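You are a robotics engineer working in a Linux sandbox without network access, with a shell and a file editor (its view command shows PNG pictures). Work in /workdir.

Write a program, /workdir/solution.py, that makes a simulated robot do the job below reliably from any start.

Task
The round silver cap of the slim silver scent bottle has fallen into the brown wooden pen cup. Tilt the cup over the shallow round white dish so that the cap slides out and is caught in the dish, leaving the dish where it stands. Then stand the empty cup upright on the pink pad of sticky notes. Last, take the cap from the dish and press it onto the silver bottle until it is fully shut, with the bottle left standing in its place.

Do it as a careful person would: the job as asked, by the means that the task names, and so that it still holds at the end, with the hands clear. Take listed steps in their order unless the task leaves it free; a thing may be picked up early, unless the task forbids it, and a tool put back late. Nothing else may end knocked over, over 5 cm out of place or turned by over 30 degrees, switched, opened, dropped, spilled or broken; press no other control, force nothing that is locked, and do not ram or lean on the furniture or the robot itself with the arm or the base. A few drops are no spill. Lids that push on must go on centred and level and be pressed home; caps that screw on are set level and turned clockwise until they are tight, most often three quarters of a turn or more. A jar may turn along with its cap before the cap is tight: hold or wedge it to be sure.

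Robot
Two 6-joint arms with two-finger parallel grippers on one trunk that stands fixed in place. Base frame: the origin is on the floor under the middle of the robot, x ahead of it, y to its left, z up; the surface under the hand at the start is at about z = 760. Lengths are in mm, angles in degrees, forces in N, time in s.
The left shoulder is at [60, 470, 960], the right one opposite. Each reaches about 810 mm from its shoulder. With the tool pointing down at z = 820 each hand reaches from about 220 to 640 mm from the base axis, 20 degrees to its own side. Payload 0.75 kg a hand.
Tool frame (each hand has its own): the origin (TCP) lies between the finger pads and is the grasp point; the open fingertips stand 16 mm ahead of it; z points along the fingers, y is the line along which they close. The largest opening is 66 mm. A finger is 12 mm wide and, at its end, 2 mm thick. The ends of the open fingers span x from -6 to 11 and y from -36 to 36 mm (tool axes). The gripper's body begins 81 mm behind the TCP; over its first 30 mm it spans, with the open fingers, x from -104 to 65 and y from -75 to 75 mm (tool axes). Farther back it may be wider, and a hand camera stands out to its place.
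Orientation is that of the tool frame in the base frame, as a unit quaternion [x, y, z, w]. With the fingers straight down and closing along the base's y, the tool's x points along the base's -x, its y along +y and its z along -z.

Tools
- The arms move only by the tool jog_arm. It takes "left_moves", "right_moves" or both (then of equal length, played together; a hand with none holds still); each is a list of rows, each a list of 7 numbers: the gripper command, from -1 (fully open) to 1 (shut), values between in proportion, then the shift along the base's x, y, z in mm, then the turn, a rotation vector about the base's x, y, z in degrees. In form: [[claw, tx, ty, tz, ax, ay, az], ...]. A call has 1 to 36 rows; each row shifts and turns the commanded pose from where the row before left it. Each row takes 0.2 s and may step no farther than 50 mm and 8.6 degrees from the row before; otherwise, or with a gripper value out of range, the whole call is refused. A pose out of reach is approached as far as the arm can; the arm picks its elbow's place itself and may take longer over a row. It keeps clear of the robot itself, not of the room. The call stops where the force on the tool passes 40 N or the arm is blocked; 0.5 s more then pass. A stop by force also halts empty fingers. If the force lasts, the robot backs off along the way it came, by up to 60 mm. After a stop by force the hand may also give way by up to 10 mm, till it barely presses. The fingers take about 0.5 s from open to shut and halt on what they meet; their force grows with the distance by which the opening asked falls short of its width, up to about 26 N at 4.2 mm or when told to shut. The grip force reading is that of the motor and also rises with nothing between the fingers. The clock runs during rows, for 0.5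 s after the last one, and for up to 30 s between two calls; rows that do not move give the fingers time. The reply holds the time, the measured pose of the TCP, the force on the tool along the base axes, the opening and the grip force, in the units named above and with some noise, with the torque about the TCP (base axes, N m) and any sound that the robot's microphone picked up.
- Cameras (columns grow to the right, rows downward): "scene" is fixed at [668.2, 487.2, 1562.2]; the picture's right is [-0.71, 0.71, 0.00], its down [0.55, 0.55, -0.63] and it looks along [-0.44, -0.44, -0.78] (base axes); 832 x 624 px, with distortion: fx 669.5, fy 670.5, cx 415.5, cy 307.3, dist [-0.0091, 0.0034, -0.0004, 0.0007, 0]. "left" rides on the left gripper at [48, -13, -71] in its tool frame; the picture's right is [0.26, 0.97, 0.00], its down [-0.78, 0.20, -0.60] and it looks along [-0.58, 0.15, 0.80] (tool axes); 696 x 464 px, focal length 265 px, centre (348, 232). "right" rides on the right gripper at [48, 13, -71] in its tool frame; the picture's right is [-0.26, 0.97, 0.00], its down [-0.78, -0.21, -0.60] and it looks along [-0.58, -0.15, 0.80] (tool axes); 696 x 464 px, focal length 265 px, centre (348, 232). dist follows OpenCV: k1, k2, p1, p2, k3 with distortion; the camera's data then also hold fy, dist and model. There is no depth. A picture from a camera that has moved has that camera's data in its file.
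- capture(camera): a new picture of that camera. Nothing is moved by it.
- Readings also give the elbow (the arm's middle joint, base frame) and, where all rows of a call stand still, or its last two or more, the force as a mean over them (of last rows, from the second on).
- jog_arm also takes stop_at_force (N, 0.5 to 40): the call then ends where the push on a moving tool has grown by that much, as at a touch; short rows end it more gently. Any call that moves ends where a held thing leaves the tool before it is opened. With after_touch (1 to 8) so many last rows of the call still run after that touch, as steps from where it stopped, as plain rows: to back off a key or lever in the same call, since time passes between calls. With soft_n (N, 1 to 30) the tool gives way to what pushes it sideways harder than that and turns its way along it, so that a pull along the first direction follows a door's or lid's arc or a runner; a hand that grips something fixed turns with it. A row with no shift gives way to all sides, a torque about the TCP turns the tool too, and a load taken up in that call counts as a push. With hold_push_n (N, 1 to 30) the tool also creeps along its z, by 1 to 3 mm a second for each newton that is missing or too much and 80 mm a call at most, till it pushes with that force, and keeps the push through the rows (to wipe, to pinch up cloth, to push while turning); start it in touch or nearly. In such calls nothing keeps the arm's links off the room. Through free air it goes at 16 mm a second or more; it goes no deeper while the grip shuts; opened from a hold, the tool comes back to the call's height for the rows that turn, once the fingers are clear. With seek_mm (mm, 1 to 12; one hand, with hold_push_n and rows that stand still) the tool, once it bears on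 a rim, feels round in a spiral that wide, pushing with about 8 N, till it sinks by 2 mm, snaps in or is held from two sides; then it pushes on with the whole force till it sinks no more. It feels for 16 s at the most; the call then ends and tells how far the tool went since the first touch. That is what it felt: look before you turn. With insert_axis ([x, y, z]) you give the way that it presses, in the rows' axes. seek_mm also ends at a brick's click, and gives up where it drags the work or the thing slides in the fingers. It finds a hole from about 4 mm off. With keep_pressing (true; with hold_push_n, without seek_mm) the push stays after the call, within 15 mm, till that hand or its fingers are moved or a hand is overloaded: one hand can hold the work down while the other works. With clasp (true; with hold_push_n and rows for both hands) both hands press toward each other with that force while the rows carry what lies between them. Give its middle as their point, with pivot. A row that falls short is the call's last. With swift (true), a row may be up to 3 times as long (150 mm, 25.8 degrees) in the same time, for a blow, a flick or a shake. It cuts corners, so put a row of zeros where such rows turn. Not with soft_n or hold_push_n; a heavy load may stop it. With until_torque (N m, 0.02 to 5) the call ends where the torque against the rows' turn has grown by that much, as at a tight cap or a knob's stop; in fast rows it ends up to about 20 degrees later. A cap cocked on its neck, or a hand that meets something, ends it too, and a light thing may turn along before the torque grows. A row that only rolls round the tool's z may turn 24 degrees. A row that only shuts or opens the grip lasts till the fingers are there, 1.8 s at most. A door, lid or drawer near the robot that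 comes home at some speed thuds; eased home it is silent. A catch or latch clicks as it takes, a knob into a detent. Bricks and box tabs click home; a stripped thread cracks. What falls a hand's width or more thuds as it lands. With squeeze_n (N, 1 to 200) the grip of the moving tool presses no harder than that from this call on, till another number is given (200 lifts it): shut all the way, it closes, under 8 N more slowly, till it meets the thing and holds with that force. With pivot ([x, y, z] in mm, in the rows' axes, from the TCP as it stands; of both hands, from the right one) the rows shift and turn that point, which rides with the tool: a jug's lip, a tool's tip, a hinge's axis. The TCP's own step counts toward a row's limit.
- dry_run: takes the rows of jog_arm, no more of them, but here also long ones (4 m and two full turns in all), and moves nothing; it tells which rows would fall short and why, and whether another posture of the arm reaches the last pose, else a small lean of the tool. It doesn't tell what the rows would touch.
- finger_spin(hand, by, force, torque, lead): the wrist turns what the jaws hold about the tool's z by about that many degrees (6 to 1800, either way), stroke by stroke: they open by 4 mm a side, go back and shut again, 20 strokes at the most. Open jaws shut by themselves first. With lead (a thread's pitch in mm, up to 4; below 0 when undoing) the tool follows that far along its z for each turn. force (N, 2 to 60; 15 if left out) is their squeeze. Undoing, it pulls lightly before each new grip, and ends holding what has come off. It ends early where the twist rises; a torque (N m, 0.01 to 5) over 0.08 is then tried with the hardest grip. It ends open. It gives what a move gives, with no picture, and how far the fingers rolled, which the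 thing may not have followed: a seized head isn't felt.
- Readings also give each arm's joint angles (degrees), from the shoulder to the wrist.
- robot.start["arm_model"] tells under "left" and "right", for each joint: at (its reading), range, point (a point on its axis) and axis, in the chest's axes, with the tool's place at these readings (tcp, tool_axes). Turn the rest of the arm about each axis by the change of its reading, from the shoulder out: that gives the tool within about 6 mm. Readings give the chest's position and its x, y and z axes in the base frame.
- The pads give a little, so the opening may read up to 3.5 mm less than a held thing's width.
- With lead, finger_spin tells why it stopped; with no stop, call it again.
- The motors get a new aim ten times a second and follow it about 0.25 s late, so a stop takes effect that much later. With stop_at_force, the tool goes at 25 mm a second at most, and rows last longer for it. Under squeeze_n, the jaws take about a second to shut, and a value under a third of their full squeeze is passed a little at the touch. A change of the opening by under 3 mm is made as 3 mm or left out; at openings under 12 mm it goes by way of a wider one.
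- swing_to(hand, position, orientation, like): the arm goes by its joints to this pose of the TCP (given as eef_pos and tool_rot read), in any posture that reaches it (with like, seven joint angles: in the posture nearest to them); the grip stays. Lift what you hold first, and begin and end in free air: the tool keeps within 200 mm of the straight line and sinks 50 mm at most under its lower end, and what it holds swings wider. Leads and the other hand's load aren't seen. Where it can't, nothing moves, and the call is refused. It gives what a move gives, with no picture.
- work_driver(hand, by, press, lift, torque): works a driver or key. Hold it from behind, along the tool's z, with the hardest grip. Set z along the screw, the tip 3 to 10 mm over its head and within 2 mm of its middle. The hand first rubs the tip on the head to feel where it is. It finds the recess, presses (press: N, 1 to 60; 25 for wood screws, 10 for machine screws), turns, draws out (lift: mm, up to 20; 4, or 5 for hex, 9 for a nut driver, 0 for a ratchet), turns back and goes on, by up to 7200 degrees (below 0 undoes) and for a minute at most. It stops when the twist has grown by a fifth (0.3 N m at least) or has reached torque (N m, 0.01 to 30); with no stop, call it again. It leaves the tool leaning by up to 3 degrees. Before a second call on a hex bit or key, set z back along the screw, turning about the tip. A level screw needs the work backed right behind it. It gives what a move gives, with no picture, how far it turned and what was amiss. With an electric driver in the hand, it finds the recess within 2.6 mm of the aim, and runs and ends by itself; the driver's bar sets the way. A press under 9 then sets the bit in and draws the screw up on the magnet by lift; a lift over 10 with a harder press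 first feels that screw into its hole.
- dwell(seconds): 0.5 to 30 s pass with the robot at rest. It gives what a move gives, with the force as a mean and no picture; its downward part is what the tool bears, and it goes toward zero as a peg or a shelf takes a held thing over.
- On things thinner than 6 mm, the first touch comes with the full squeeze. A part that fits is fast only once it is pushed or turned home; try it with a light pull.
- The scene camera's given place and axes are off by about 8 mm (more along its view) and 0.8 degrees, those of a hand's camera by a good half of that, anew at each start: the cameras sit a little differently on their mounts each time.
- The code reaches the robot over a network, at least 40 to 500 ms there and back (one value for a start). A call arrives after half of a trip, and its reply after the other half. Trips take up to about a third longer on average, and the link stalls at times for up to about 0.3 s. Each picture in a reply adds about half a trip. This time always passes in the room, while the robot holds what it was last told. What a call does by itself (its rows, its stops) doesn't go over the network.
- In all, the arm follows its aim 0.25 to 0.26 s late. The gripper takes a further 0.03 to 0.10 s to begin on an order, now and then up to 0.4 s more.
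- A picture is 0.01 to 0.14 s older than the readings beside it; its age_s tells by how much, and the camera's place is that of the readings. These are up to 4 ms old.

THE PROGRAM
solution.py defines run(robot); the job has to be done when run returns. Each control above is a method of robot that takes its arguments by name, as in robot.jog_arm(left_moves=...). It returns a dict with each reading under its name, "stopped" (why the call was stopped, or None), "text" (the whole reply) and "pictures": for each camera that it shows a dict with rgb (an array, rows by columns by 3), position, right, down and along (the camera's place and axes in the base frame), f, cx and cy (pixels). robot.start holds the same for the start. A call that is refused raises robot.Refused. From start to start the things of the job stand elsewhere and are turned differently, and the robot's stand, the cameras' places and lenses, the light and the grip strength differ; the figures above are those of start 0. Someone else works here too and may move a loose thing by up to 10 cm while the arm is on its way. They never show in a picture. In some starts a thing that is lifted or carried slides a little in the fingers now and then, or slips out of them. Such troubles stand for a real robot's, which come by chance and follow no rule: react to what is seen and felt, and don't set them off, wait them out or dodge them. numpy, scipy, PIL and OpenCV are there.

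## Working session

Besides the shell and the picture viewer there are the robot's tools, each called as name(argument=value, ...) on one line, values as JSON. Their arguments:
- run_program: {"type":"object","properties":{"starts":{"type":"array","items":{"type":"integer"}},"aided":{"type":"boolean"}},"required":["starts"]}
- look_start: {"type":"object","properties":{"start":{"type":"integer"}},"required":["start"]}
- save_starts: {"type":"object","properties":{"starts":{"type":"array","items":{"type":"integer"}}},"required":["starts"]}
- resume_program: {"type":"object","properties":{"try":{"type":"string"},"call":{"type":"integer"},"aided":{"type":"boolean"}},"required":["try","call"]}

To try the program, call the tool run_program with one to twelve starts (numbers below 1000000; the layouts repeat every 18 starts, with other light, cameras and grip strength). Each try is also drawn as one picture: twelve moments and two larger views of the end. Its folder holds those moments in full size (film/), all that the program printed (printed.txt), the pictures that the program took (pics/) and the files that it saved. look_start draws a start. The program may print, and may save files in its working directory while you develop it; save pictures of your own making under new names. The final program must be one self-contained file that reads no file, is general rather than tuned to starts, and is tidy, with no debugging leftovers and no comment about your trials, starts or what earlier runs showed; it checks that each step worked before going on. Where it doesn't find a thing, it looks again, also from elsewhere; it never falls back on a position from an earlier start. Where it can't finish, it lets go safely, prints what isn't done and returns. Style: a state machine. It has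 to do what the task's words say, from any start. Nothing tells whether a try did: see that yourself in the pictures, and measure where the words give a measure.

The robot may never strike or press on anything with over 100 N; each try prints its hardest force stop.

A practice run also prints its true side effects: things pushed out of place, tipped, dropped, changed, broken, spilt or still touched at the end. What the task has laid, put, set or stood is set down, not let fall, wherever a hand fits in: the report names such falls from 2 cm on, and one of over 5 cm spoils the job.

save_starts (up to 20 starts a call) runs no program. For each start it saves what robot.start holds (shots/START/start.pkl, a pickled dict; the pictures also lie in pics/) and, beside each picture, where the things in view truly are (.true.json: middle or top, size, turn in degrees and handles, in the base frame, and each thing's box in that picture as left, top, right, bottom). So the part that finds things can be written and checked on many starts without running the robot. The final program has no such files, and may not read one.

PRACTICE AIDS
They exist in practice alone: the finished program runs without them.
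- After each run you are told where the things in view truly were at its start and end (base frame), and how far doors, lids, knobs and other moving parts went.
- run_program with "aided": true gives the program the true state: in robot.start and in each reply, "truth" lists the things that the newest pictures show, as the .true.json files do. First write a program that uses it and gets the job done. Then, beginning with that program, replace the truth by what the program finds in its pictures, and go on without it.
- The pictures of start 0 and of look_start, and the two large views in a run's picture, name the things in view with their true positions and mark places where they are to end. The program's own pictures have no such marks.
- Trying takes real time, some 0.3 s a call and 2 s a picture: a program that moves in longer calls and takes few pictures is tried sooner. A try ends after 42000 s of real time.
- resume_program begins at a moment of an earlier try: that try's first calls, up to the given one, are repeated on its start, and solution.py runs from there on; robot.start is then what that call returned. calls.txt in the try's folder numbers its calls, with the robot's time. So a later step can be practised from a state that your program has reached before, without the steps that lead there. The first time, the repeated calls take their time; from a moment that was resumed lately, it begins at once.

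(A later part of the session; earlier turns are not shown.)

```bash
cd /workdir; ls src; wc -l src/*; cat src/j_job*.py
```

```text
a_base.py
b_shapes.py
c_vision.py
d_arm.py
e_room.py
f_plans.py
g_find.py
h_table.py
i_gauge.py
j_job.py
   101 src/a_base.py
   156 src/b_shapes.py
   220 src/c_vision.py
   304 src/d_arm.py
   104 src/e_room.py
   364 src/f_plans.py
   267 src/g_find.py
    98 src/h_table.py
    87 src/i_gauge.py
   666 src/j_job.py
  2367 total


# ---------------------------------------------------------------- the job

PARKED = np.array([0.0, -52.0, 133.0, 0.0, 82.0, 0.0])
POURED = "tilting the cap out of the cup into the dish"
STOOD = "standing the cup on the pad"
SHUT = "pressing the cap home on the bottle"


class Job:
    """The state machine. Each state is a method that checks its own result and gives the next state.
    A state that raises Setback is followed by recover, which goes on from what is not yet done.
    failures counts each arm's setbacks since something was last picked up."""
    MOST_SETBACKS, MOST_VISITS = 14, 12
    AIM_SHIFTS = ((0, 0), (1.3, 0), (-1.3, 0), (0, 0), (0.5, 1.2), (0.5, -1.2), (2.8, 0), (-2.8, 0))

    def __init__(self, robot):
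        self.rig = Rig(robot)
        self.layout = Layout(self.rig)
        self.arm = self.rig.arms[0]
        self.done, self.cap_is_out = set(), False
        self.plan = self.gauge = self.cap = self.cup_home = self.first_views = self.handy = None
        self.aim_shifts = itertools.cycle(self.AIM_SHIFTS)
        self.sights, self.blind_headings, self.rests_tried = [], [], np.zeros(len(CAP_RESTS))
        self.visits, self.failures, self.firm_presses = collections.Counter(), collections.Counter(), 0

    def run(self):
        state = self.begin
        while state:
            name = state.__name__
            self.visits[name] += 1
            note("state", name)
            try:
                if self.visits[name] > (self.MOST_SETBACKS if name in ("recover", "survey") else self.MOST_VISITS):
                    print(f"Giving up: {name} has been tried too often.")
                    break
                state = state()
            except (Setback, np.linalg.LinAlgError, cv2.error) as setback:
                print(f"Setback in {name}: {setback}.")
                self.failures[self.arm] += 1
                state = self.recover
        self.let_go()
        for step in (POURED, STOOD, SHUT):
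            print("Done:" if step in self.done else "Not done:", step)

    # -- moving about

    def room(self):
        return self.layout.room_for(self.arm)

    def travel(self, arm, goal):
        steepest = 180 if self.cap_is_out or self.failures[self.arm] > 4 else 75
        path = route(arm, self.layout.room_for(arm), arm.joints, goal, max(arm.opening, 20), arm.load, steepest)
        if path is None:
            raise Setback(f"the {arm.name} arm has no free way")
        arm.run(path)

    def park(self, arm):
        if np.abs(arm.joints - PARKED).max() > 7:
            self.travel(arm, PARKED)

    def set_off(self, plan, otherwise="there is no way to do it"):
        """Takes up a plan and goes to where it begins, with the other arm out of the way."""
        if not plan:
            raise Setback(otherwise)
        note("plan", plan)
        self.plan, self.arm = plan, self.arm if self.arm.load else plan.arm
        self.park(self.rig.other(plan.arm))
        self.travel(plan.arm, plan.path[0])

    def either_arm(self, planner, room=None):
        """The better of the two arms' plans. The arm that is out already is favoured, unless it keeps failing."""
        def merit(plan):
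            return plan.merit + 4 * (plan.arm is self.arm) - 25 * max(0, self.failures[plan.arm] - 1)

        plans = [planner(arm, room or self.layout.room()) for arm in self.rig.arms]
        return max(filter(None, plans), key=merit, default=None)

    def hand_views(self):
        return [arm.look() for arm in self.rig.arms]

    def anything_moved(self):
        return bool(self.layout.recheck(self.layout.scene()))

    def take_hold(self, shape, held):
        arm = self.arm
        arm.grip(0)
        if not 1.2 * shape.radius < arm.opening < 2.4 * shape.radius:
            raise Setback(f"the fingers missed the {NAMES[shape]}")
        arm.load = Load(shape, held)
        self.failures.clear()
        self.layout.places.pop(shape, None)

    def pick_up(self, shape, held, lift):
        arm = self.arm
        self.take_hold(shape, held)
        arm.move(shifted(arm.tool, UP * lift), 8)
        follow_load(arm, arm.look())

    def set_down(self, support, place, target, opening):
        """Lowers the load until it touches, and lets go of it.
        target gives the tool's pose for a place of the support."""
        arm, best = self.arm, 0.0
        for rise, doubt in ((22, 17), (10, 10), (-4, 3)):
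            view = arm.look()
            follow_load(arm, view)
            if support:
                view.hide(carry(arm.tool, arm.load.points), 4)
                seen = track(view, support, place, doubt, 2)
                note(NAMES[support], seen)
                telling = seen.share > 0.5 or seen.share > 0.15 and seen.fit > best + 0.2
                if seen.fit > GOOD_FIT[support] - 0.12 * (support is DISH) and telling:
                    place, best = seen.frame, seen.fit
                elif not best and seen.share > 0.3:
                    raise self.layout.miss(support)
            if rise > 0:
                arm.move(shifted(target(place), UP * rise), 5, within=2)
            else:
                arm.lower(shifted(target(place), UP * rise))
        note("down", arm.held[:3, 3] - place[:3, 3], arm.reading("force"))
        thing, arm.load = arm.held, None
        arm.grip(opening)
        return thing, place

    # -- looking round

    def begin(self):
        for arm in self.rig.arms:
            arm.calibrate()
            arm.run(blend(arm.joints, PARKED, 4))
        return self.survey

    def survey(self):
        """Looks for the things that are unknown or in doubt: in the scene, and then with a free hand."""
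        layout = self.layout
        view = layout.scene()
        self.first_views, self.handy = self.first_views or [view, *self.hand_views()], None
        layout.recheck(view)
        wanted = [CUP, DISH, PAD, CAPPED if CAPPED in layout.places else BOTTLE]
        missing = [shape for shape in wanted if (shape not in layout.places or shape in layout.doubted)
                   and not (self.arm.load and self.arm.load.shape is shape) and not layout.find(view, shape)]
        layout.doubted.clear()
        if CUP in missing and not self.arm.load and self.cup_stuck_in_hand():
            missing.remove(CUP)
        places = [layout[shape][:3, 3] for shape in missing if shape in layout.places]
        for place in [*places, *block((470, 470), (-80, 360), (TABLE, TABLE), 220)]:
            look = missing and self.either_arm(lambda arm, room: not arm.load and lookout(arm, room, place))
            if look:
                self.set_off(look)
                view = look.arm.look()
                missing = [shape for shape in missing if not layout.find(view, shape)]
        return self.next_step()

    def cup_stuck_in_hand(self):
        """Takes hold of the cup again if it has stuck between open fingers, and gives whether it has."""
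        for arm in self.rig.arms:
            view = arm.look().with_nothing_hidden()
            seen = best_hold(view, CUP, arm.tool, swung_cup_seeds(view, arm.tool))
            if seen and seen.sure:
                self.arm = arm
                self.take_hold(CUP, inverse(arm.tool) @ seen.frame)
                return True
        return False

    def next_step(self):
        """The state that is due. A cup that has swung its mouth round to the palm,
        or keeps causing setbacks, is first put down and taken anew."""
        load, places = self.arm.load, self.layout.places
        if CUP in places and PAD in places:
            if places[CUP][2, 2] < 0.9 or size((places[CUP] - places[PAD])[:2, 3]) > 25:
                self.done.discard(STOOD)
        if load and load.shape is CUP:
            if self.failures[self.arm] > 3:
                return self.lower_load
            if load.frame[0, 2] > -0.45 or self.failures[self.arm] == 3:
                return self.put_cup_down
            return self.reach_pad if self.cap_is_out else self.reach_dish
        if load:
            return self.reach_bottle if STOOD in self.done else self.lay_cap
        if not self.cap_is_out or STOOD not in self.done:
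            return self.reach_cup
        if SHUT in self.done:
            return self.finish
        return self.reach_top if CAPPED in places else self.find_cap

    # -- the cup

    def cup_plan(self, cup):
        """The best grasp of the cup. An arm that can both pour and stand it is preferred;
        else the arms share the work."""
        layout = self.layout
        rest = layout.room(without=CUP)

        def planner(arm, room):
            grasp = best_of(cup_grasps(arm, room, cup))
            if not grasp:
                return None
            load = Load(CUP, inverse(grasp.end) @ cup)
            steps = [(cup_pour, layout[DISH]), (cup_stand, pad_top(layout[PAD]))][self.cap_is_out:]
            moves = [step(arm, rest, load, place) for step, place in steps]
            grasp.leads_on = bool(moves[0])
            if grasp.leads_on:
                grasp.lead_into(moves[0])
            for (step, place), move, cost in zip(steps, moves, (1000, 100)):
                farther = shifted(place, unit((place[:3, 3] - arm.shoulder) * [1, 1, 0]) * 25)
                grasp.merit += move.merit - 25 * (not step(arm, rest, load, farther)) if move else -cost
            return grasp

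        return self.either_arm(planner, Room({**layout.places, CUP: cup}, rest.back))

    def reach_cup(self):
        self.set_off(self.cup_plan(self.layout[CUP]), "no arm can take the cup")
        self.arm.grip(66)
        return self.reach_cup if self.anything_moved() else self.take_cup

    def take_cup(self):
        arm, cup = self.arm, self.layout[CUP]
        held = inverse(self.plan.end) @ cup
        for step, doubt in ((1, 19), (2, 4), (3, 3), (3, 2)):
            seen = track(arm.look(), CUP, cup, doubt, 2.5)
            note("cup", seen, difference(cup, seen.frame))
            if seen.fit < GOOD_FIT[CUP]:
                raise self.layout.miss(CUP)
            cup = seen.frame
            self.layout.measured(CUP, cup)
            arm.move(cup_approach(cup @ inverse(held), cup[:3, 2])[step], 8, within=2)
        self.cup_home = cup[:3, 3]
        self.done.discard(STOOD)
        self.pick_up(CUP, held, 20)
        lean = turn_vector(align(arm.held[:3, 2], UP))
        if size(lean) > 60:
            arm.move(shifted(turned(arm.tool, turn(lean - 50 * unit(lean)), arm.tool[:3, 3]), UP * 30), 8)
        return self.next_step()

    def reach_dish(self):
        plan = cup_pour(self.arm, self.room(), self.arm.load, self.layout[DISH])
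        if not plan:
            return self.put_cup_down
        return self.pour if self.bring_cup(plan) else self.next_step()

    def pour(self):
        arm, path = self.arm, self.plan.path
        for tilt, posture in zip(POURING_TILTS[1:], path[1:]):
            arm.run(blend(arm.joints, posture, 2 if tilt <= 90 else 0.35))
            if tilt == 90:
                arm.settle(arm.forward(posture), 3)
            note("tilt", tilt)
        back = [raised(arm, posture, 25) for posture in path[::-1]]
        arm.run([step for a, b in zip([arm.joints, *back], back) for step in blend(a, b)])
        follow_load(arm, arm.look())
        return self.check_dish

    def check_dish(self):
        layout = self.layout
        plan = cup_stand(self.arm, self.room(), self.arm.load, pad_top(layout[PAD]))
        for posture in [plan.path[0], PARKED] if plan else [PARKED]:
            self.travel(self.arm, posture)
            view = layout.scene()
            if view.agreement(DISH, layout[DISH])[1] > 0.9:
                break
        layout.recheck(view)
        if self.dish_glitters(view):
            self.done.add(POURED)
        self.cap_is_out = POURED in self.done or self.visits["pour"] >= 3
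        return self.next_step()

    def dish_glitters(self, view):
        dish = track(view, DISH, self.layout[DISH], 5, 0.7).frame
        glitter = glitter_spot(view, dish, dish[:3, 3], 36)[1]
        note("glitter", glitter)
        return glitter > CAP_GLITTER

    def reach_pad(self):
        plan = cup_stand(self.arm, self.room(), self.arm.load, pad_top(self.layout[PAD]))
        if not plan:
            return self.put_cup_down
        return self.stand_cup if self.bring_cup(plan) else self.next_step()

    def bring_cup(self, plan):
        """Goes to where a plan for the held cup begins. Gives whether the plan still holds there."""
        arm, load = self.arm, self.arm.load
        self.set_off(plan)
        follow_load(arm, arm.look())
        return not arm.load.differs(load) and not self.anything_moved()

    def leave_cup(self, cup):
        """Draws the open fingers out sideways, since the cup is too wide for them higher up."""
        arm = self.arm
        self.layout.places[CUP] = settled(cup)
        away = cup_approach(arm.tool, cup[:3, 2])[:3]
        reached = [frame for frame in away if arm.trace(straight(arm.tool, frame), arm.joints, -4)]
        arm.move((reached or away)[0], 8)

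    def stand_cup(self):
        arm, plan, layout = self.arm, self.plan, self.layout
        cup, pad = self.set_down(PAD, layout[PAD],
                                 lambda pad: stood(arm.load, pad_top(pad), plan.heading, plan.lean), 66)
        self.leave_cup(cup)
        view = arm.look()
        cup = track(view, CUP, pose(cup[:3, 3], align(cup[:3, 2], pad[:3, 2]) @ cup[:3, :3]), 9, 3)
        if cup.fit < GOOD_FIT[CUP]:
            raise layout.miss(CUP)
        view.hide(carry(cup.frame, CUP.hull), 3)
        under = shifted(pad, UP * (cup.frame - pad_top(pad))[2, 3])
        seen = track(view, PAD, under, 10, 2)
        if seen.fit > GOOD_FIT[PAD] and seen.share > 0.15:
            under = seen.frame
        place = carry(inverse(pad_top(under)), cup.frame[:3, 3])
        note("stood", cup, seen, place, angle_between(cup.frame[:3, 2], pad[:3, 2]))
        layout.places[CUP] = pose(carry(pad_top(layout[PAD]), place * [1, 1, 0]), standing(cup.frame)[:3, :3])
        if np.abs(place[:2]).max() < 14 and angle_between(cup.frame[:3, 2], pad[:3, 2]) < 8:
            self.done.add(STOOD)
        return self.next_step()

    def put_cup_down(self):
        """Sets the cup on a free spot, if possible on one from which an arm can take it on.
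        A cup that has turned too far in the fingers to be stood is laid on its side."""
        arm, plans = self.arm, []
        for leans, spot in itertools.product((STANDING_LEANS, [LYING_LEAN]), free_spots(self.room(), self.cup_home)):
            if plans and (plans[-1].leads_on or plans[0].lean not in leans):
                break
            plan = cup_stand(arm, self.room(), arm.load, spot, leans)
< truncated lines 345-375 >
...ook.sight)
            view, dish = self.arm.look(), layout[DISH]
            if at_dish:
                dish = self.measure_dish(view)
                place = dish[:3, 3]
            elif size(place[:2] - layout[BOTTLE][:2, 3]) < 90:
                view.hide(carry(track(view, BOTTLE, layout[BOTTLE], 15, 2).frame, BOTTLE.hull))
            spot, glitter = glitter_spot(view, dish, place, 42)
            seen = glitter > CAP_GLITTER - 0.1 and search_cap(view, dish, spot)
            note("cap", glitter, seen, seen and seen.merit)
            if seen and seen.merit > best:
                best, cap = seen.merit, inverse(dish) @ seen.frame
                if seen.merit > 1.3 and seen.share > 0.98:
                    break
        if cap is None:
            return False
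        level = pose(layout[DISH][:3, 3])
        self.cap, self.sights = resting(level @ cap, level), []
        return True

    def measure_dish(self, view):
        seen = track(view, DISH, self.layout[DISH], 15, 2)
        note("dish", seen)
        if seen.fit < GOOD_FIT[DISH] - 0.12:
            raise self.layout.miss(DISH)
        dish = pose(seen.frame[:3, 3], align(UP, seen.frame[:3, 2]))
        self.layout.measured(DISH, dish)
        return dish

    def find_cap(self):
        if self.look_for_cap(self.layout[DISH][:3, 3], 3):
            self.done.add(POURED)
            return self.reach_cap
        return self.search_table

    def search_table(self):
        """Looks for the cap wherever something new glitters, and at the foot of the bottle if it has been there.
        A cap that has never been seen is taken to be still in the cup."""
        layout = self.layout
        self.park(self.arm)
        view = layout.scene()
        view.hide(carry(layout[BOTTLE], BOTTLE.hull), 6)
        if self.dish_glitters(view):
            raise Setback("the cap is not made out in the dish")
        places = layout.strays([view, *self.hand_views()], self.first_views)
        if self.visits["hook_cap"]:
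            places.append(layout[BOTTLE][:3, 3])
        if any(self.look_for_cap(place, 2) for place in places):
            return self.reach_cap
        if self.cap is not None:
            raise Setback("the cap is nowhere to be seen")
        self.done.discard(POURED)
        self.cap_is_out = False
        return self.next_step()

    def reach_cap(self):
        """Goes for a grasp that leads on to the bottle, or else for one from which the cap can be laid better."""
        cap, dish, bottle = self.cap, self.layout[DISH], self.layout[BOTTLE]
        plan = self.either_arm(lambda arm, room: cap_plan(arm, room, cap, cap_holds(arm, room, bottle)))
        if not plan:
            handy = self.handy_rests()
            plan = self.either_arm(lambda arm, room: cap_turning(arm, room, cap, dish, handy))
        self.set_off(plan, "no hand can take the cap as it lies")
        self.arm.grip(plan.opening)
        return self.take_cap

    def take_cap(self):
        arm, cap = self.arm, self.cap
        held = inverse(self.plan.end) @ cap
        for step, doubt in ((1, 10), (2, 3), (3, 2), (4, 2)):
            view = arm.look()
            seen = track(view, CAP, cap, doubt, 3, kind=GlitteringSighting)
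            note("cap", seen, seen.merit)
            if step == 1:
                seen = self.second_opinion(view, seen)
                if angle_between(seen.frame[:3, 2], cap[:3, 2]) > 22 and seen.merit > 1.1:
                    turning = align(cap[:3, 2], seen.frame[:3, 2])
                    self.cap = resting(turned(cap, turning, carry(cap, CAP.middle)), self.layout[DISH])
                    return self.reach_cap
            if seen.merit < 0.8:
                raise Setback("the cap is not where it was")
            cap = pose(seen.frame[:3, 3], align(cap[:3, 2], seen.frame[:3, 2]) @ cap[:3, :3])
            arm.move(cap_approach(cap @ inverse(held))[step], 6, within=1.5 if step > 1 else 3)
        self.cap = cap
        self.pick_up(CAP, held, 35)
        note("purchase", cap_purchase(arm.load))
        if cap_purchase(arm.load) < 2.5 and self.visits["put_cap_back"] < 3:
            return self.put_cap_back
        return self.next_step() if POURED in self.done else self.lay_cap

    def put_cap_back(self):
        """Lowers a cap that has slid out to the fingertips to where it lay, so that it can be taken anew."""
        arm = self.arm
        self.set_down(None, self.cap, lambda cap: shifted(arm.tool, carry(cap - arm.held, CAP.middle)), 36)
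        arm.move(cap_approach(arm.tool)[0], 8)
        return self.next_step()

    def second_opinion(self, view, seen):
        """Searches afresh, from this second side, which way the cap points."""
        expected = carry(self.cap, CAP.middle)
        spot = view.at_height(view.pixels(carry(seen.frame, CAP.middle)), expected[2])
        other = search_cap(view, shifted(self.layout[DISH], spot - expected), spot)
        note("other", other, other and other.merit)
        return other if other and other.merit > seen.merit + 0.12 else seen

    def handy_rests(self):
        """The merits of the ways in which the cap can rest; those that were tried already count for less."""
        layout = self.layout
        if self.handy is None and BOTTLE in layout.places:
            self.handy = handiness(self.rig.arms, layout.room(), layout[DISH], layout[BOTTLE])
        return (0 if self.handy is None else self.handy) - 20 * self.rests_tried

    def lay_cap(self):
        arm, dish = self.arm, self.layout[DISH]
        plan = cap_laying(arm, self.layout.room(), arm.load, dish, self.handy_rests())
        if not plan:
            return self.lower_load
        self.set_off(plan)
        self.rests_tried += [axis @ CAP_RESTS[plan.rest] > 0.9 for axis in CAP_RESTS]
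        self.set_down(DISH, dish, lambda dish: laid(arm.load, dish, plan.end[:3, :3], plan.axis), 36)
        arm.move(cap_approach(arm.tool)[0], 8)
        return self.next_step()

    # -- the bottle

    def reach_bottle(self):
        arm, load, bottle = self.arm, self.arm.load, self.layout[BOTTLE]
        if self.gauge and self.gauge.lost:
            self.blind_headings.append(self.gauge.heading)
            self.gauge = None
        plan = cap_fitting(arm, self.layout.room(), load, bottle, self.blind_headings)
        if not plan:
            return self.lay_cap
        self.set_off(plan)
        self.gauge = Gauge(arm, bottle, plan.heading, slack=0.03 * len(self.blind_headings))
        if not self.gauge.measure(19):
            arm.move(shifted(arm.tool, UP * 15 - arm.tool[:3, 2] * 25), 8)
            if not self.gauge.measure(33):
                raise self.layout.miss(BOTTLE)
            self.layout.places[BOTTLE] = pose((*carry(self.gauge.bottle, UP * NECK)[:2], TABLE))
            return self.reach_bottle
        return self.reach_bottle if arm.load.differs(load) else self.post_watcher

    def post_watcher(self):
        arm, watcher, bottle = self.arm, self.rig.other(self.arm), self.layout[BOTTLE]
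        room = self.layout.room([ball for posture in self.plan.path[::2] for ball in arm.balls(posture)])
        post = watch_post(watcher, room, bottle, self.plan.heading + 8 * arm.sign)
        note("plan", post)
        if post:
            with contextlib.suppress(Setback):
                self.travel(watcher, post.path[0])
                watcher.grip(66)
                self.gauge.post(watcher)
        return self.bring_cap_over

    def bring_cap_over(self):
        arm, gauge = self.arm, self.gauge
        arm.move(cap_descent(arm, arm.load, gauge.bottle, gauge.heading)[1], 8, within=4)
        return self.hook_cap if gauge.measure(5) and gauge.within_reach() else self.reach_bottle

    def hook_cap(self):
        """Comes down in small steps, and stops before a rim that lands on the neck bears on it."""
        arm, gauge = self.arm, self.gauge
        shift = about_z(gauge.heading) @ [*next(self.aim_shifts), 0]
        for height in (28, 18):
            arm.move(shifted(gauge.target(height), shift), 6)
        arm.brace(gauge.target(-8))
        looks, behind, gain = [13, 8], 0.0, 0.0
        for _ in range(90):
            if looks and gauge.foot[2] < looks[0]:
                looks = [height for height in looks if height < gauge.foot[2]]
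                if not gauge.measure(2):
                    return self.lift_cap_off
            height = gauge.foot[2]
            if height < -5.5 or behind > (4.5 if gain < 0.5 else 6.5):
                break
            here, below = (gauge.target(each)[:3, 3] + shift for each in (height, height - 1.5))
            note("trail", about_z(-gauge.heading)[:2] @ (arm.tool[:3, 3] - here), height, behind)
            arm.creep(below - here + (0.4 if height > 3 else 0.2) * (here - arm.tool[:3, 3]),
                      0.3 * (height > 8) * difference(arm.tool, gauge.target(height))[1])
            gain = height - gauge.foot[2]
            behind = max(0.0, 0.9 * behind + (1.5 - gain) * np.interp(height, [2.5, 4, 8, 10], [1, 0.45, 0.45, 0]))
        follow_load(arm, arm.look())
        note("hooked", gauge.foot, shift)
        return self.level_cap if gauge.foot[2] < -4 else self.lift_cap_off

    def lift_cap_off(self):
        arm, gauge = self.arm, self.gauge
        arm.move(shifted(arm.tool, arm.held[:3, 2] * 22), 5, within=7)
        ready = not gauge.lost and gauge.measure(3) and gauge.watcher and gauge.within_reach()
        return self.hook_cap if ready else self.reach_bottle

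    def level_cap(self):
        """Turns the hooked cap upright about the neck inside it, and lets it drop on."""
        arm, hooked, pivot = self.arm, self.arm.tool, carry(self.arm.held, UP * 3)
        lean = turn_vector(align(arm.held[:3, 2], self.gauge.bottle[:3, 2]))
        for share in (0.25, 0.5, 0.75, 1.0):
            target = shifted(turned(hooked, turn(share * lean), pivot), -UP * 3 * share)
            arm.move(target, 4)
            arm.settle(shifted(target, UP * min(0.0, (arm.tool - target)[2, 3])), 2.5)
            note("level", self.gauge.foot)
            if self.gauge.foot[2] > -2.5:
                return self.lift_cap_off
        if not (self.gauge.measure(3) and self.gauge.on_neck):
            return self.lift_cap_off
        arm.load = None
        self.layout.places[CAPPED] = self.layout.places.pop(BOTTLE)
        arm.grip(45)
        arm.move(cap_approach(arm.tool)[0], 8)
        self.park(self.rig.other(arm))
        return self.reach_top

    def reach_top(self):
        self.set_off(self.either_arm(lambda arm, room: cap_press(arm, room, self.layout[CAPPED])),
                     "no hand can press on the cap")
        self.arm.grip(0)
        return self.press_cap

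    def press_cap(self):
        """Presses with the fingertips until the cap is heard to snap, and keeps them from pushing sideways."""
        arm, bottle, axes = self.arm, self.layout[CAPPED], self.plan.end[:3, :3]
        for height, doubt in ((22, 17), (12, 4), (6, 2)):
            view = arm.look()
            seen = track(view, CAPPED, bottle, doubt, 2, pivot=UP * CAPPED.height)
            note("capped", seen)
            if seen.fit < 0.7 and track(view, BOTTLE, bottle, doubt, 2, pivot=UP * NECK).fit > seen.fit + 0.15:
                self.layout.places[BOTTLE] = self.layout.places.pop(CAPPED)
                raise Setback("the cap is not on the bottle")
            if seen.fit < GOOD_FIT[CAPPED]:
                raise self.layout.miss(CAPPED)
            bottle = seen.frame
            arm.move(over_cap(bottle, axes, height), 5, within=2)
        touch = over_cap(bottle, axes, 0)[:3, 3]
        for _ in range(50):
            arm.creep((touch - arm.tool[:3, 3]) * [0.5, 0.5, 0] - UP * 2)
            note("push", arm.tool[:3, 3] - touch, arm.reading("force"))
            force = arm.reading("force")
            if force[2] > 33 or size(force) > 37 or self.rig.heard("snap") or arm.tool[2, 3] < touch[2] - 12:
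                break
        self.firm_presses += force[2] > 28 and arm.tool[2, 3] < touch[2] + 5
        for _ in range(30):
            arm.creep((touch - arm.tool[:3, 3]) * [0.5, 0.5, 0] + UP * 4)
            note("lift", arm.tool[:3, 3] - touch, arm.reading("force"))
            if arm.tool[2, 3] > touch[2] + 4:
                break
        arm.move(over_cap(bottle, axes, 40), 8)
        if not self.rig.heard("snap") and self.firm_presses < 2:
            return self.press_cap
        self.done.add(SHUT)
        return self.finish

    def finish(self):
        for arm in self.rig.arms:
            self.park(arm)
        self.layout.recheck(self.layout.scene())
        state = self.next_step()
        return None if state == self.finish else state

    # -- when something goes wrong

    def back_off(self, arm):
        """Frees a hand from whatever it is at."""
        if arm.load and arm.opening < arm.load.shape.radius:
            arm.load = None
        if arm.tool[2, 3] > TABLE + 200:
            return
        if arm.load:
            away = arm.held[:3, 2] if arm.held[2, 2] > 0.8 else UP
            arm.move(shifted(arm.tool, away * 30), 8)
        else:
            arm.grip(min(66, arm.opening + 14))
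            arm.move(shifted(arm.tool, UP * 10 - arm.tool[:3, 2] * 60), 8)

    def recover(self):
        for arm in (self.arm, self.rig.other(self.arm)):
            with contextlib.suppress(Setback):
                self.back_off(arm)
        for arm in (self.rig.other(self.arm), self.arm):
            with contextlib.suppress(Setback):
                self.park(arm)
        return self.survey

    def lower_load(self):
        """Lowers the load until it touches, however it sits in the fingers, and opens the hand."""
        arm = self.arm
        if arm.load.shape is CAP:
            place = self.layout[DISH][:3, 3] + UP * 8
        else:
            place = free_spots(self.room(), self.cup_home)[0][:3, 3]
        self.set_off(overlook(arm, self.room(), place + UP * 40, rolls=[0]), "there is no room to put it down")
        points = carry(arm.tool, arm.load.points)
        down = shifted(arm.tool, place - np.r_[points[:, :2].mean(0), points[:, 2].min()])
        arm.move(shifted(down, UP * 30), 8)
        arm.lower(shifted(down, -UP * (5 if arm.load.shape is CAP else 15)))
        shape, thing, arm.load = arm.load.shape, arm.held, None
        arm.grip(min(66, arm.opening + 14))
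        if shape is CUP:
            self.leave_cup(thing)
        return self.recover

    def let_go(self):
        """Puts down whatever is still held, and takes both hands out of the way."""
        self.failures[self.arm] += 5
        for careful in (True, True, False, False):
            if self.arm.load:
                state = self.put_cup_down if self.arm.load.shape is CUP else self.lay_cap
                with contextlib.suppress(Setback):
                    (state if careful else self.lower_load)()
        self.recover()


def run(robot):
    Job(robot).run()
```

```bash
cd /workdir; for d in runs/055_*; do echo "== $d $(wc -l < $d/calls.txt)"; tail -32 $d/calls.txt | awk '{printf "%s ", $0; printf "| "}' | sed 's/  */ /g' | cut -c1-1200; echo; done | head -60; ls runs/055_start400
```

```text
== runs/055_start400 205
174 408.1 s jog_arm | 175 408.5 s capture | 176 418.0 s jog_arm | 177 418.5 s capture | 178 420.3 s jog_arm | 179 420.7 s capture | 180 422.2 s jog_arm | 181 423.4 s jog_arm | 182 424.5 s jog_arm | 183 425.6 s jog_arm | 184 426.7 s jog_arm | 185 427.8 s jog_arm | 186 429.0 s jog_arm | 187 430.1 s jog_arm | 188 431.3 s jog_arm | 189 432.4 s jog_arm | 190 433.5 s jog_arm | 191 434.6 s jog_arm | 192 435.8 s jog_arm | 193 436.9 s jog_arm | 194 438.0 s jog_arm | 195 439.2 s jog_arm | 196 440.3 s jog_arm | 197 441.6 s jog_arm | 198 442.7 s jog_arm | 199 443.8 s jog_arm | 200 444.9 s jog_arm | 201 446.1 s jog_arm | 202 447.3 s jog_arm | 203 449.1 s jog_arm | 204 456.6 s jog_arm | 205 457.1 s capture | 

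== runs/055_start401 160
129 243.9 s jog_arm | 130 251.8 s jog_arm | 131 253.3 s jog_arm | 132 256.0 s jog_arm | 133 257.2 s swing_to | 134 260.8 s jog_arm | 135 262.1 s jog_arm | 136 262.2 s capture | 137 271.5 s jog_arm | 138 272.3 s jog_arm | 139 272.4 s capture | 140 273.6 s jog_arm | 141 274.4 s jog_arm | 142 274.5 s capture | 143 275.6 s jog_arm | 144 276.4 s jog_arm | 145 277.2 s jog_arm | 146 278.1 s jog_arm | 147 278.9 s jog_arm | 148 279.7 s jog_arm | 149 280.5 s jog_arm | 150 281.3 s jog_arm | 151 282.1 s jog_arm | 152 282.9 s jog_arm | 153 283.7 s jog_arm | 154 284.5 s jog_arm | 155 285.2 s jog_arm | 156 286.0 s jog_arm | 157 286.8 s jog_arm | 158 288.4 s jog_arm | 159 295.6 s jog_arm | 160 295.7 s capture | 

== runs/055_start402 180
149 274.7 s jog_arm | 150 275.9 s swing_to | 151 280.7 s jog_arm | 152 287.6 s jog_arm | 153 289.2 s jog_arm | 154 289.4 s capture | 155 298.8 s jog_arm | 156 299.6 s jog_arm | 157 300.5 s jog_arm | 158 301.3 s jog_arm | 159 302.2 s jog_arm | 160 303.1 s jog_arm | 161 303.2 s capture | 162 304.4 s jog_arm | 163 304.5 s capture | 164 305.7 s jog_arm | 165 306.5 s jog_arm | 166 307.3 s jog_arm | 167 308.2 s jog_arm | 168 309.0 s jog_arm | 169 309.8 s jog_arm | 170 310.6 s jog_arm | 171 311.5 s jog_arm | 172 312.3 s jog_arm | 173 313.1 s jog_arm | 174 313.9 s jog_arm | 175 314.8 s jog_arm | 176 315.6 s jog_arm | 177 316.4 s jog_arm | 178 318.1 s jog_arm | 179 324.9 s jog_arm | 180 325.0 s capture | 

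== runs/055_start403 303
272 384.0 s jog_arm | 273 384.7 s jog_arm | 274 385.5 s jog_arm | 275 386.3 s jog_arm | 276 387.1 s jog_arm | 277 387.8 s jog_arm | 278 388.6 s jog_arm | 279 389.4 s jog_arm | 280 390.2 s jog_arm | 281 390.9 s jog_arm | 282 391.7 s jog_arm | 283 392.5 s jog_arm | 284 393.3 s jog_arm | 285 394.1 s jog_arm | 286 394.9 s jog_arm | 287 395.6 s jog_arm | 288 396.4 s jog_arm | 289 397.2 s jog_arm | 290 398.0 s jog_arm | 291 398.7 s jog_arm | 292 399.5 s jog_arm | 293 400.3 s jog_arm | 294 401.1 s jog_arm | 295 401.8 s jog_arm | 296 402.6 s jog_arm | 297 403.4 s jog_arm | 298 404.2 s jog_arm | 299 405.0 s jog_arm | 300 405.7 s jog_arm | 301 407.3 s jog_arm | 302 414.7 s jog_arm | 303 414.8 s capture | 

== runs/055_start404 159
128 233.4 s jog_arm | 129 234.6 s swing_to | 130 238.9 s jog_arm | 131 245.9 s jog_arm | 132 247.5 s jog_arm | 133 247.5 s capture | 134 257.8 s jog_arm | 135 257.9 s capture | 136 259.0 s jog_arm | 137 259.0 s capture | 138 260.1 s jog_arm | 139 260.9 s jog_arm | 140 261.7 s jog_arm | 141 262.4 s jog_arm | 142 263.2 s jog_arm | 143 263.9 s jog_arm | 144 264.7 s jog_arm | 145 265.5 s jog_arm | 146 266.2 s jog_arm | 147 267.0 s jog_arm | 148 267.8 s jog_arm | 149 268.5 s jog_arm | 150 269.3 s jog_arm | 151 270.1 s jog_arm | 152 270.8 s jog_arm | 153 271.6 s jog_arm | 154 272.4 s jog_arm | 155 273.1 s jog_arm | 156 273.9 s jog_arm | 157 275.4 s jog_arm | 158 282.7 s jog_arm | 159 282.8 s capture | 

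== runs/055_start405 165
134 290.1 s jog_arm | 135 290.3 s capture | 136 299.8 s jog_arm | 137 300.6 s jog_arm | 138 300.8 s capture | 139 302.0 s jog_arm | 140 302.1 s capture | 141 303.3 s jog_arm | 142 304.1 s jog_arm | 143 305.0 s jog_arm | 144 305.8 s jog_arm | 145 306.8 s jog_arm | 146 307.6 s jog_arm | 147 308.4 s jog_arm | 148 309.3 s jog_arm | 149 310.1 s jog_arm | 150 310.9 s jog_arm | 151 311.8 s jog_arm | 152 312.6 s jog_arm | 153 313.5 s jog_arm | 154 314.3 s jog_arm | 155 315.1 s jog_arm | 156 316.0 s jog_arm | 157 316.8 s jog_arm | 158 317.6 s jog_arm | 159 318.5 s jog_arm | 160 319.3 s jog_arm | 161 320.2 s jog_arm | 162 321.0 s jog_arm | 163 322.6 s jog_arm | 164 329.9 s jog_arm | 165 330.0 s capture | 

== runs/055_start406 161
130 287.2 s jog_arm | 131 289.1 s jog_arm | 132 290.2 s jog_arm | 133 291.3 s jog_arm | 134 292.4 s jog_arm | 135 292.9 s capture | 136 294.8 s capture | 137 297.1 s jog_arm | 138 299.6 s jog_arm | 139 307.8 s jog_arm | 140 309.5 s jog_arm | 141 312.6 s jog_arm | 142 314.1 s swing_to | 143 317.6 s jog_arm | 144 319.3 s jog_arm | 145 319.8 s capture | 146 329.5 s jog_arm | 147 330.6 s jog_arm | 148 331.1 s capture | 149 332.7 s jog_arm | 150 333.8 s jog_arm | 151 334.2 s capture | 152 335.8 s jog_arm | 153 336.9 s jog_arm | 154 338.0 s jog_arm | 155 339.1 s jog_arm | 156 340.2 s jog_arm | 157 341.3 s jog_arm | 158 342.4 s jog_arm | 159 344.3 s jog_arm | 160 351.8 s jog_arm | 161 352.2 s capture | 

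== runs/055_start407 221
190 406.2 s capture | 191 407.6 s capture | 192 410.4 s jog_arm | 193 412.6 s jog_arm | 194 420.7 s jog_arm | 195 422.7 s jog_arm | 196 426.8 s jog_arm | 197 428.0 s swing_to | 198 432.6 s jog_arm | 199 434.1 s jog_arm | 200 434.3 s capture | 201 442.7 s jog_arm | 202 442.9 s capture | 203 444.1 s jog_arm | 204 444.3 s capture | 205 445.6 s jog_arm | 206 446.4 s jog_arm | 207 447.3 s jog_arm | 208 448.1 s jog_arm | 209 449.0 s jog_arm | 210 449.8 s jog_arm | 211 450.7 s jog_arm | 212 451.6 s jog_arm | 213 452.4 s jog_arm | 214 453.3 s jog_arm | 215 454.1 s jog_arm | 216 455.0 s jog_arm | 217 455.8 s jog_arm | 218 456.7 s jog_arm | 219 458.3 s jog_arm | 220 464.6 s jog_arm | 221 464.8 s capture | 

== runs/055_start408 208
177 362.0 s capture | 178 363.3 s jog_arm | 179 363.4 s capture | 180 364.6 s jog_arm | 181 365.5 s jog_arm | 182 366.3 s jog_arm | 183 367.1 s jog_arm | 184 368.0 s jog_arm | 185 368.9 s jog_arm | 186 369.7 s jog_arm | 187 370.5 s jog_arm | 188 371.4 s jog_arm | 189 372.2 s jog_arm | 190 373.0 s jog_arm | 191 373.9 s jog_arm | 192 374.7 s jog_arm | 193 375.6 s jog_arm | 194 376.4 s jog_arm | 195 377.4 s jog_arm | 196 378.3 s jog_arm | 197 379.1 s jog_arm | 198 379.9 s jog_arm | 199 380.8 s jog_arm | 200 381.6 s jog_arm | 201 382.5 s jog_arm | 202 383.3 s jog_arm | 203 384.1 s jog_arm | 204 385.0 s jog_arm | 205 385.8 s jog_arm | 206 387.5 s jog_arm | 207 394.4 s jog_arm | 208 394.6 s capture | 

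== runs/055_start409 208
177 402.4 s jog_arm | 178 404.9 s jog_arm | 179 412.8 s jog_arm | 180 415.8 s jog_arm | 181 417.2 s swing_to | 182 422.4 s jog_arm | 183 429.9 s jog_arm | 184 431.8 s jog_arm | 185 432.1 s capture | 186 442.2 s jog_arm | 187 442.6 s capture | 188 444.4 s jog_arm | 189 445.5 s jog_arm | 190 445.8 s capture | 191 447.4 s jog_arm | 192 448.5 s jog_arm | 193 449.6 s jog_arm | 194 450.6 s jog_arm | 195 451.8 s jog_arm | 196 452.9 s jog_arm | 197 454.0 s jog_arm | 198 455.1 s jog_arm | 199 456.2 s jog_arm | 200 457.3 s jog_arm | 201 458.4 s jog_arm | 202 459.5 s jog_arm | 203 460.6 s jog_arm | 204 461.7 s jog_arm | 205 462.9 s jog_arm | 206 464.7 s jog_arm | 207 472.3 s jog_arm | 208 472.6 s capture | 

== runs/055_start410 230
199 425.1 s jog_arm | 200 428.6 s jog_arm | 201 429.9 s swing_to | 202 434.8 s jog_arm | 203 441.9 s jog_arm | 204 443.5 s jog_arm | 205 443.6 s capture | 206 453.5 s jog_arm | 207 454.3 s jog_arm | 208 454.5 s capture | 209 455.8 s jog_arm | 210 455.9 s capture | 211 457.0 s jog_arm | 212 457.8 s jog_arm | 213 458.7 s jog_arm | 214 459.5 s jog_arm | 215 460.4 s jog_arm | 216 461.2 s jog_arm | 217 462.1 s jog_arm | 218 463.0 s jog_arm | 219 463.8 s jog_arm | 220 464.7 s jog_arm | 221 465.5 s jog_arm | 222 466.4 s jog_arm | 223 467.2 s jog_arm | 224 468.1 s jog_arm | 225 469.0 s jog_arm | 226 469.8 s jog_arm | 227 470.7 s jog_arm | 228 472.4 s jog_arm | 229 479.3 s jog_arm | 230 479.4 s capture | 

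== runs/055_start411 211
180 386.8 s jog_arm | 181 389.1 s jog_arm | 182 392.1 s jog_arm | 183 393.4 s swing_to | 184 398.0 s jog_arm | 185 400.1 s jog_arm | 186 401.5 s swing_to | 187 406.6 s jog_arm | 188 413.7 s jog_arm | 189 415.4 s jog_arm | 190 415.6 s capture | 191 425.3 s jog_arm | 192 425.6 s capture | 193 427.1 s jog_arm | 194 428.1 s jog_arm | 195 428.3 s capture | 196 429.9 s jog_arm | 197 430.8 s jog_arm | 198 431.8 s jog_arm | 199 432.7 s jog_arm | 200 433.7 s jog_arm | 201 434.6 s jog_arm | 202 435.5 s jog_arm | 203 436.5 s jog_arm | 204 437.4 s jog_arm | 205 438.3 s jog_arm | 206 439.3 s jog_arm | 207 440.2 s jog_arm | 208 441.1 s jog_arm | 209 442.9 s jog_arm | 210 449.9 s jog_arm | 211 450.1 s capture | 

calls.txt
film
film.png
pics
printed.txt
solution.py
```

```bash
cd /workdir; for d in runs/055_*; do echo -n "${d##*_}: "; python3 - "$d" <<'E'
import sys,itertools
names=[l.split()[-1] for l in open(sys.argv[1]+'/calls.txt')]
m={'jog_arm':'j','capture':'C','swing_to':'S'}
s=[(m.get(k,k),len(list(g))) for k,g in itertools.groupby(names)]
print(' '.join(f"{k}{n if n>1 else ''}" for k,n in s[-44:]))
E
done; ls runs/055_start403/pics | tail -20;  ls runs/055_start403/film
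```

```text
start400: j S j2 C j2 C j C j2 C j C j3 C j S2 j C j C j C j3 C j2 C2 j9 C2 j C2 j11 C j4 C2 j5 S j2 C j C j C j25 C
start401: j C j5 C j S j2 C j2 C j C j2 C j2 C j3 C j S2 j C j3 C j2 C2 j7 C2 j6 C2 j9 C j5 C2 j5 S j2 C j2 C j2 C j17 C
start402: j C j C j3 C j S j C j S j2 C j2 C2 j9 C2 j2 C2 j6 C j C2 j10 C2 j3 C2 j10 C j4 C2 j3 S j2 S j3 C j6 C j C j16 C
start403: j C2 j5 C2 j4 C2 j13 C j C2 j8 C2 j3 C2 j10 C j C2 j5 C2 j2 C2 j8 C j4 C2 j3 S j2 S j3 C j C j C j49 C j2 C j2 C j50 C
start404: j S j C j2 C j C j C j C j5 C j S j C j S j2 C j C2 j8 C2 j C2 j10 C j4 C2 j3 S j2 S j3 C j C j C j21 C
start405: j5 C j S j C j2 C j2 C j C j C j C j3 C j S j C j2 C j C2 j9 C2 j2 C2 j10 C j4 C2 j5 S j2 C j2 C j C j24 C
start406: j3 C j S j C j C j2 C j C j2 C j C j3 C j S2 j C j3 C j C2 j9 C2 j4 C2 j13 C j10 C2 j5 S j2 C j2 C j2 C j9 C
start407: j S j C j S j C j2 C j C j C j C j3 C j S j C j3 C j3 C2 j8 C2 j C2 j10 C j4 C2 j5 S j2 C j C j C j16 C
start408: j6 C j C j2 C j C j2 C j2 C j3 C j3 S j C j S j C j3 C j C2 j8 C2 j3 C2 j12 C j5 C2 j5 S j2 C j2 C j C j28 C
start409: j2 C j C j C j C j3 C j S j C j2 C j2 C2 j8 C2 j C2 j7 C j C2 j10 C2 j2 C2 j11 C j4 C2 j4 S j3 C j C j2 C j17 C
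start410: j C j S j2 C j C j C j2 C j6 C j S j C j S j2 C j C2 j9 C2 j3 C2 j11 C j4 C2 j3 S j2 S j3 C j2 C j C j19 C
start411: j S j C j S j2 C j C j C j2 C j3 C j3 C j S j2 C j2 C2 j4 C2 j4 C2 j19 C j5 C2 j3 S j2 S j3 C j C j2 C j15 C
203_left.json
203_left.png
209_left.json
209_left.png
210_right.json
210_right.png
223_right.json
223_right.png
225_right.json
225_right.png
227_right.json
227_right.png
280_right.json
280_right.png
283_right.json
283_right.png
286_right.json
286_right.png
339_scene.json
339_scene.png
00_0s.png
01_23s.png
02_45s.png
03_65s.png
04_95s.png
05_115s.png
06_138s.png
07_185s.png
08_234s.png
09_289s.png
10_357s.png
11_415s.png
```

```bash
cd /workdir; python3 - <<'E'
from PIL import Image
d='runs/055_start403/pics/'
names=['203_left','209_left','210_right','223_right','225_right','227_right','280_right','283_right','286_right']
W,H=696,464
s=Image.new('RGB',(W*3,H*3))
for i,n in enumerate(names):
    s.paste(Image.open(d+n+'.png').convert('RGB'),((i%3)*W,(i//3)*H))
s.save('tmp/s403.png')
E
cat dev/stub.py; cat dev/h.py | head -150; cat dev/experiments.py; ls runs/055_start403/pics
```

```text
import sys; sys.path.insert(0,'/workdir/dev')
from h import run
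"""Harness: runs the Job with logging; truth is only printed, never used."""
import sys; sys.path.insert(0,'/workdir/dev')
from lib import *
import traceback
N=dict(cup='wooden pen cup',dish='trinket dish',pad='sticky notes',bottle='silver scent bottle',cap='silver bottle cap')
SHOW=dict(down='cup pad cap',cup='cup',load='*',pad='pad cup',stood='cup pad',moved='cup dish pad bottle cap',cap='cap',dish='dish',tilt='cup cap dish',glitter='cap dish',bottle='rel',cross='rel',hooked='rel',level='rel',capped='rel',push='rel',lift='rel')
def fmt(w):
    if isinstance(w,S.Sighting): return f'<{w.fit:.2f}/{w.share:.2f} {w.frame[:3,3].round(1)} h{heading_of(w.frame[:3,2]):.0f} t{angle_between(w.frame[:3,2],UP):.0f}>'
    if isinstance(w,S.Move): return f"{w.arm.name} {w.path[-1].round()} spare {w.spare:.0f} pitch {90-angle_between(w.end[:3,2],-UP):.0f} "+' '.join(f'{k}={getattr(w,k):.0f}' for k in('heading','lean','rest','opening') if hasattr(w,k))
    if isinstance(w,tuple): return ' '.join(map(fmt,w))
    if isinstance(w,(float,np.floating)): return f'{w:.2f}'
    if isinstance(w,np.ndarray): return str(w.round(1))
    return str(w)
def start(robot,Job=None,first=None,peek=False):
    so=sys.stdout; dbg=open('dbg.txt','w',buffering=1); spy=Spy(robot); job=(Job or S.Job)(spy); trail=[]; aided='truth' in robot.start; k=[0]
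    def tell(keys):
        T=spy.truth; out=[]
        for key in keys.split():
            if key=='*': key=S.NAMES[job.arm.load.shape]
            if key=='rel' and N['cap'] in T and N['bottle'] in T: c,b=T[N['cap']],T[N['bottle']]; out.append(f"{np.array(c['centre'])-b['centre']+[0,0,40]} t{c['tilt']} b{b['tilt']}")
            elif N.get(key) in T: out.append(f"{key} {T[N[key]]['centre']} t{T[N[key]].get('tilt')}")
        return ' '.join(out)
    def note(what,*w):
        if what=='state': spy.tag=w[0]; print('--',w[0],spy.calls,job.rig.readings['time'],file=dbg); return
        if what=='trail': trail.append('%.1f,%.1f,%.1f(%.0f)'%(*w[0],w[1],w[2])); return
        if what=='hooked': print('   ',*trail[-12:],file=dbg); trail.clear()
        if aided and peek:
            if what=='tilt' and w[0] in(90,130,153): job.rig.picture('scene')
            elif what=='tilt': return
            if what in('push','lift'):
                k[0]+=1
                if k[0]%4==0: job.arm.look()
        print(spy.calls,what,*map(fmt,w),'|',tell(SHOW.get(what,'')),file=dbg)
    class Tee:
        def write(s,t):
            dbg.write(t)
            if t.startswith(('Setback','Giving','Not')): so.write(t[:110]+' ')
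            if t.startswith('Done'): so.write('+')
        def flush(s): pass
    S.note=note; sys.stdout=Tee()
    if first: job.begin=types.MethodType(first,job)
    try: job.run()
    except Exception: traceback.print_exc(file=dbg); print(traceback.format_exc()[-300:],file=so)
    finally: sys.stdout=so
def run(robot):
    import experiments
    start(robot,experiments.BY_START.get(int(os.getcwd().split('start')[-1])) if 'start' in os.getcwd() else None)
"""Dev-only: provoke rare situations to test the recovery states."""
from lib import *
class Lay(S.Job):
    laid=False
    def reach_pad(self):
        if self.laid: return super().reach_pad()
        self.laid=True; keep=S.STANDING_LEANS; S.STANDING_LEANS=()
        try:
            s=self.put_cup_down()
            while s==self.put_cup_down: s=s()
            return s
        finally: S.STANDING_LEANS=keep
def dropper(state,shape):
    class Drop(S.Job):
        dropped=False
        def set_off(self,plan,*a):
            arm=plan and plan.arm
            if arm and not self.dropped and arm.load and arm.load.shape is shape and self.visits[state]:
                self.dropped=True
                path=route(arm,self.layout.room_for(arm),arm.joints,plan.path[0],56,arm.load,180)
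                arm.run(path[:max(2,len(path)//3)]); arm.grip(66); arm.grip(0); print('TEST DROP',arm.held[:3,3].round())
            return super().set_off(plan,*a)
    return Drop
BY_START={60:Lay,61:dropper('reach_dish',CUP),62:dropper('reach_bottle',CAP),63:dropper('reach_pad',CUP)}
class LeftOnly(S.Job):
    def __init__(self,robot):
        super().__init__(robot); keep=S.cap_holds
        S.cap_holds=lambda arm,room,bottle: keep(arm,room,bottle) if arm.name=='left' else {}
BY_START={304:LeftOnly}
BY_START={}
class Back(S.Job):
    """forces one put_cap_back, and one hooking that ends beside the neck"""
    def take_cap(self):
        s=super().take_cap()
        return self.put_cap_back if self.arm.load and not self.visits['put_cap_back'] else s
    def hook_cap(self):
        if self.visits['hook_cap']>1: return super().hook_cap()
        g=self.gauge; g.bottle=shifted(g.bottle,about_z(g.heading)@[-20,0,0]); keep=g.measure; g.measure=lambda d:True
        try: return super().hook_cap()
        finally: g.measure=keep
class Beside(S.Job):
    """drops the cap beside the neck once"""
    def hook_cap(self):
        if self.visits['hook_cap']>1: return super().hook_cap()
        g=self.gauge; g.bottle=shifted(g.bottle,about_z(g.heading)@[-24,0,0]); g.measure=lambda d:True
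        return super().hook_cap()
BY_START={301:Back,306:Beside}
BY_START={306:Beside,302:Beside,305:dropper('reach_bottle',CAP)}
BY_START={}
000_left.json
000_left.png
000_right.json
000_right.png
000_scene.json
000_scene.png
001_left.json
001_left.png
003_right.json
003_right.png
006_scene.json
006_scene.png
007_left.json
007_left.png
008_right.json
008_right.png
015_scene.json
015_scene.png
016_left.json
016_left.png
019_left.json
019_left.png
021_left.json
021_left.png
023_left.json
023_left.png
031_left.json
031_left.png
037_left.json
037_left.png
038_scene.json
038_scene.png
055_left.json
055_left.png
060_scene.json
060_scene.png
062_left.json
062_left.png
063_scene.json
063_scene.png
064_left.json
064_left.png
070_left.json
070_left.png
075_left.json
075_left.png
082_left.json
082_left.png
087_left.json
087_left.png
091_left.json
091_left.png
093_left.json
093_left.png
095_left.json
095_left.png
099_left.json
099_left.png
104_left.json
104_left.png
109_left.json
109_left.png
115_right.json
115_right.png
118_left.json
118_left.png
119_right.json
119_right.png
125_left.json
125_left.png
126_right.json
126_right.png
132_left.json
132_left.png
133_right.json
133_right.png
148_left.json
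148_left.png
150_left.json
150_left.png
151_right.json
151_right.png
161_left.json
161_left.png
162_right.json
162_right.png
166_left.json
166_left.png
167_right.json
167_right.png
179_left.json
179_left.png
181_left.json
181_left.png
182_right.json
182_right.png
189_left.json
189_left.png
190_right.json
190_right.png
193_left.json
193_left.png
194_right.json
194_right.png
203_left.json
203_left.png
209_left.json
209_left.png
210_right.json
210_right.png
223_right.json
223_right.png
225_right.json
225_right.png
227_right.json
227_right.png
280_right.json
280_right.png
283_right.json
283_right.png
286_right.json
286_right.png
339_scene.json
339_scene.png
```

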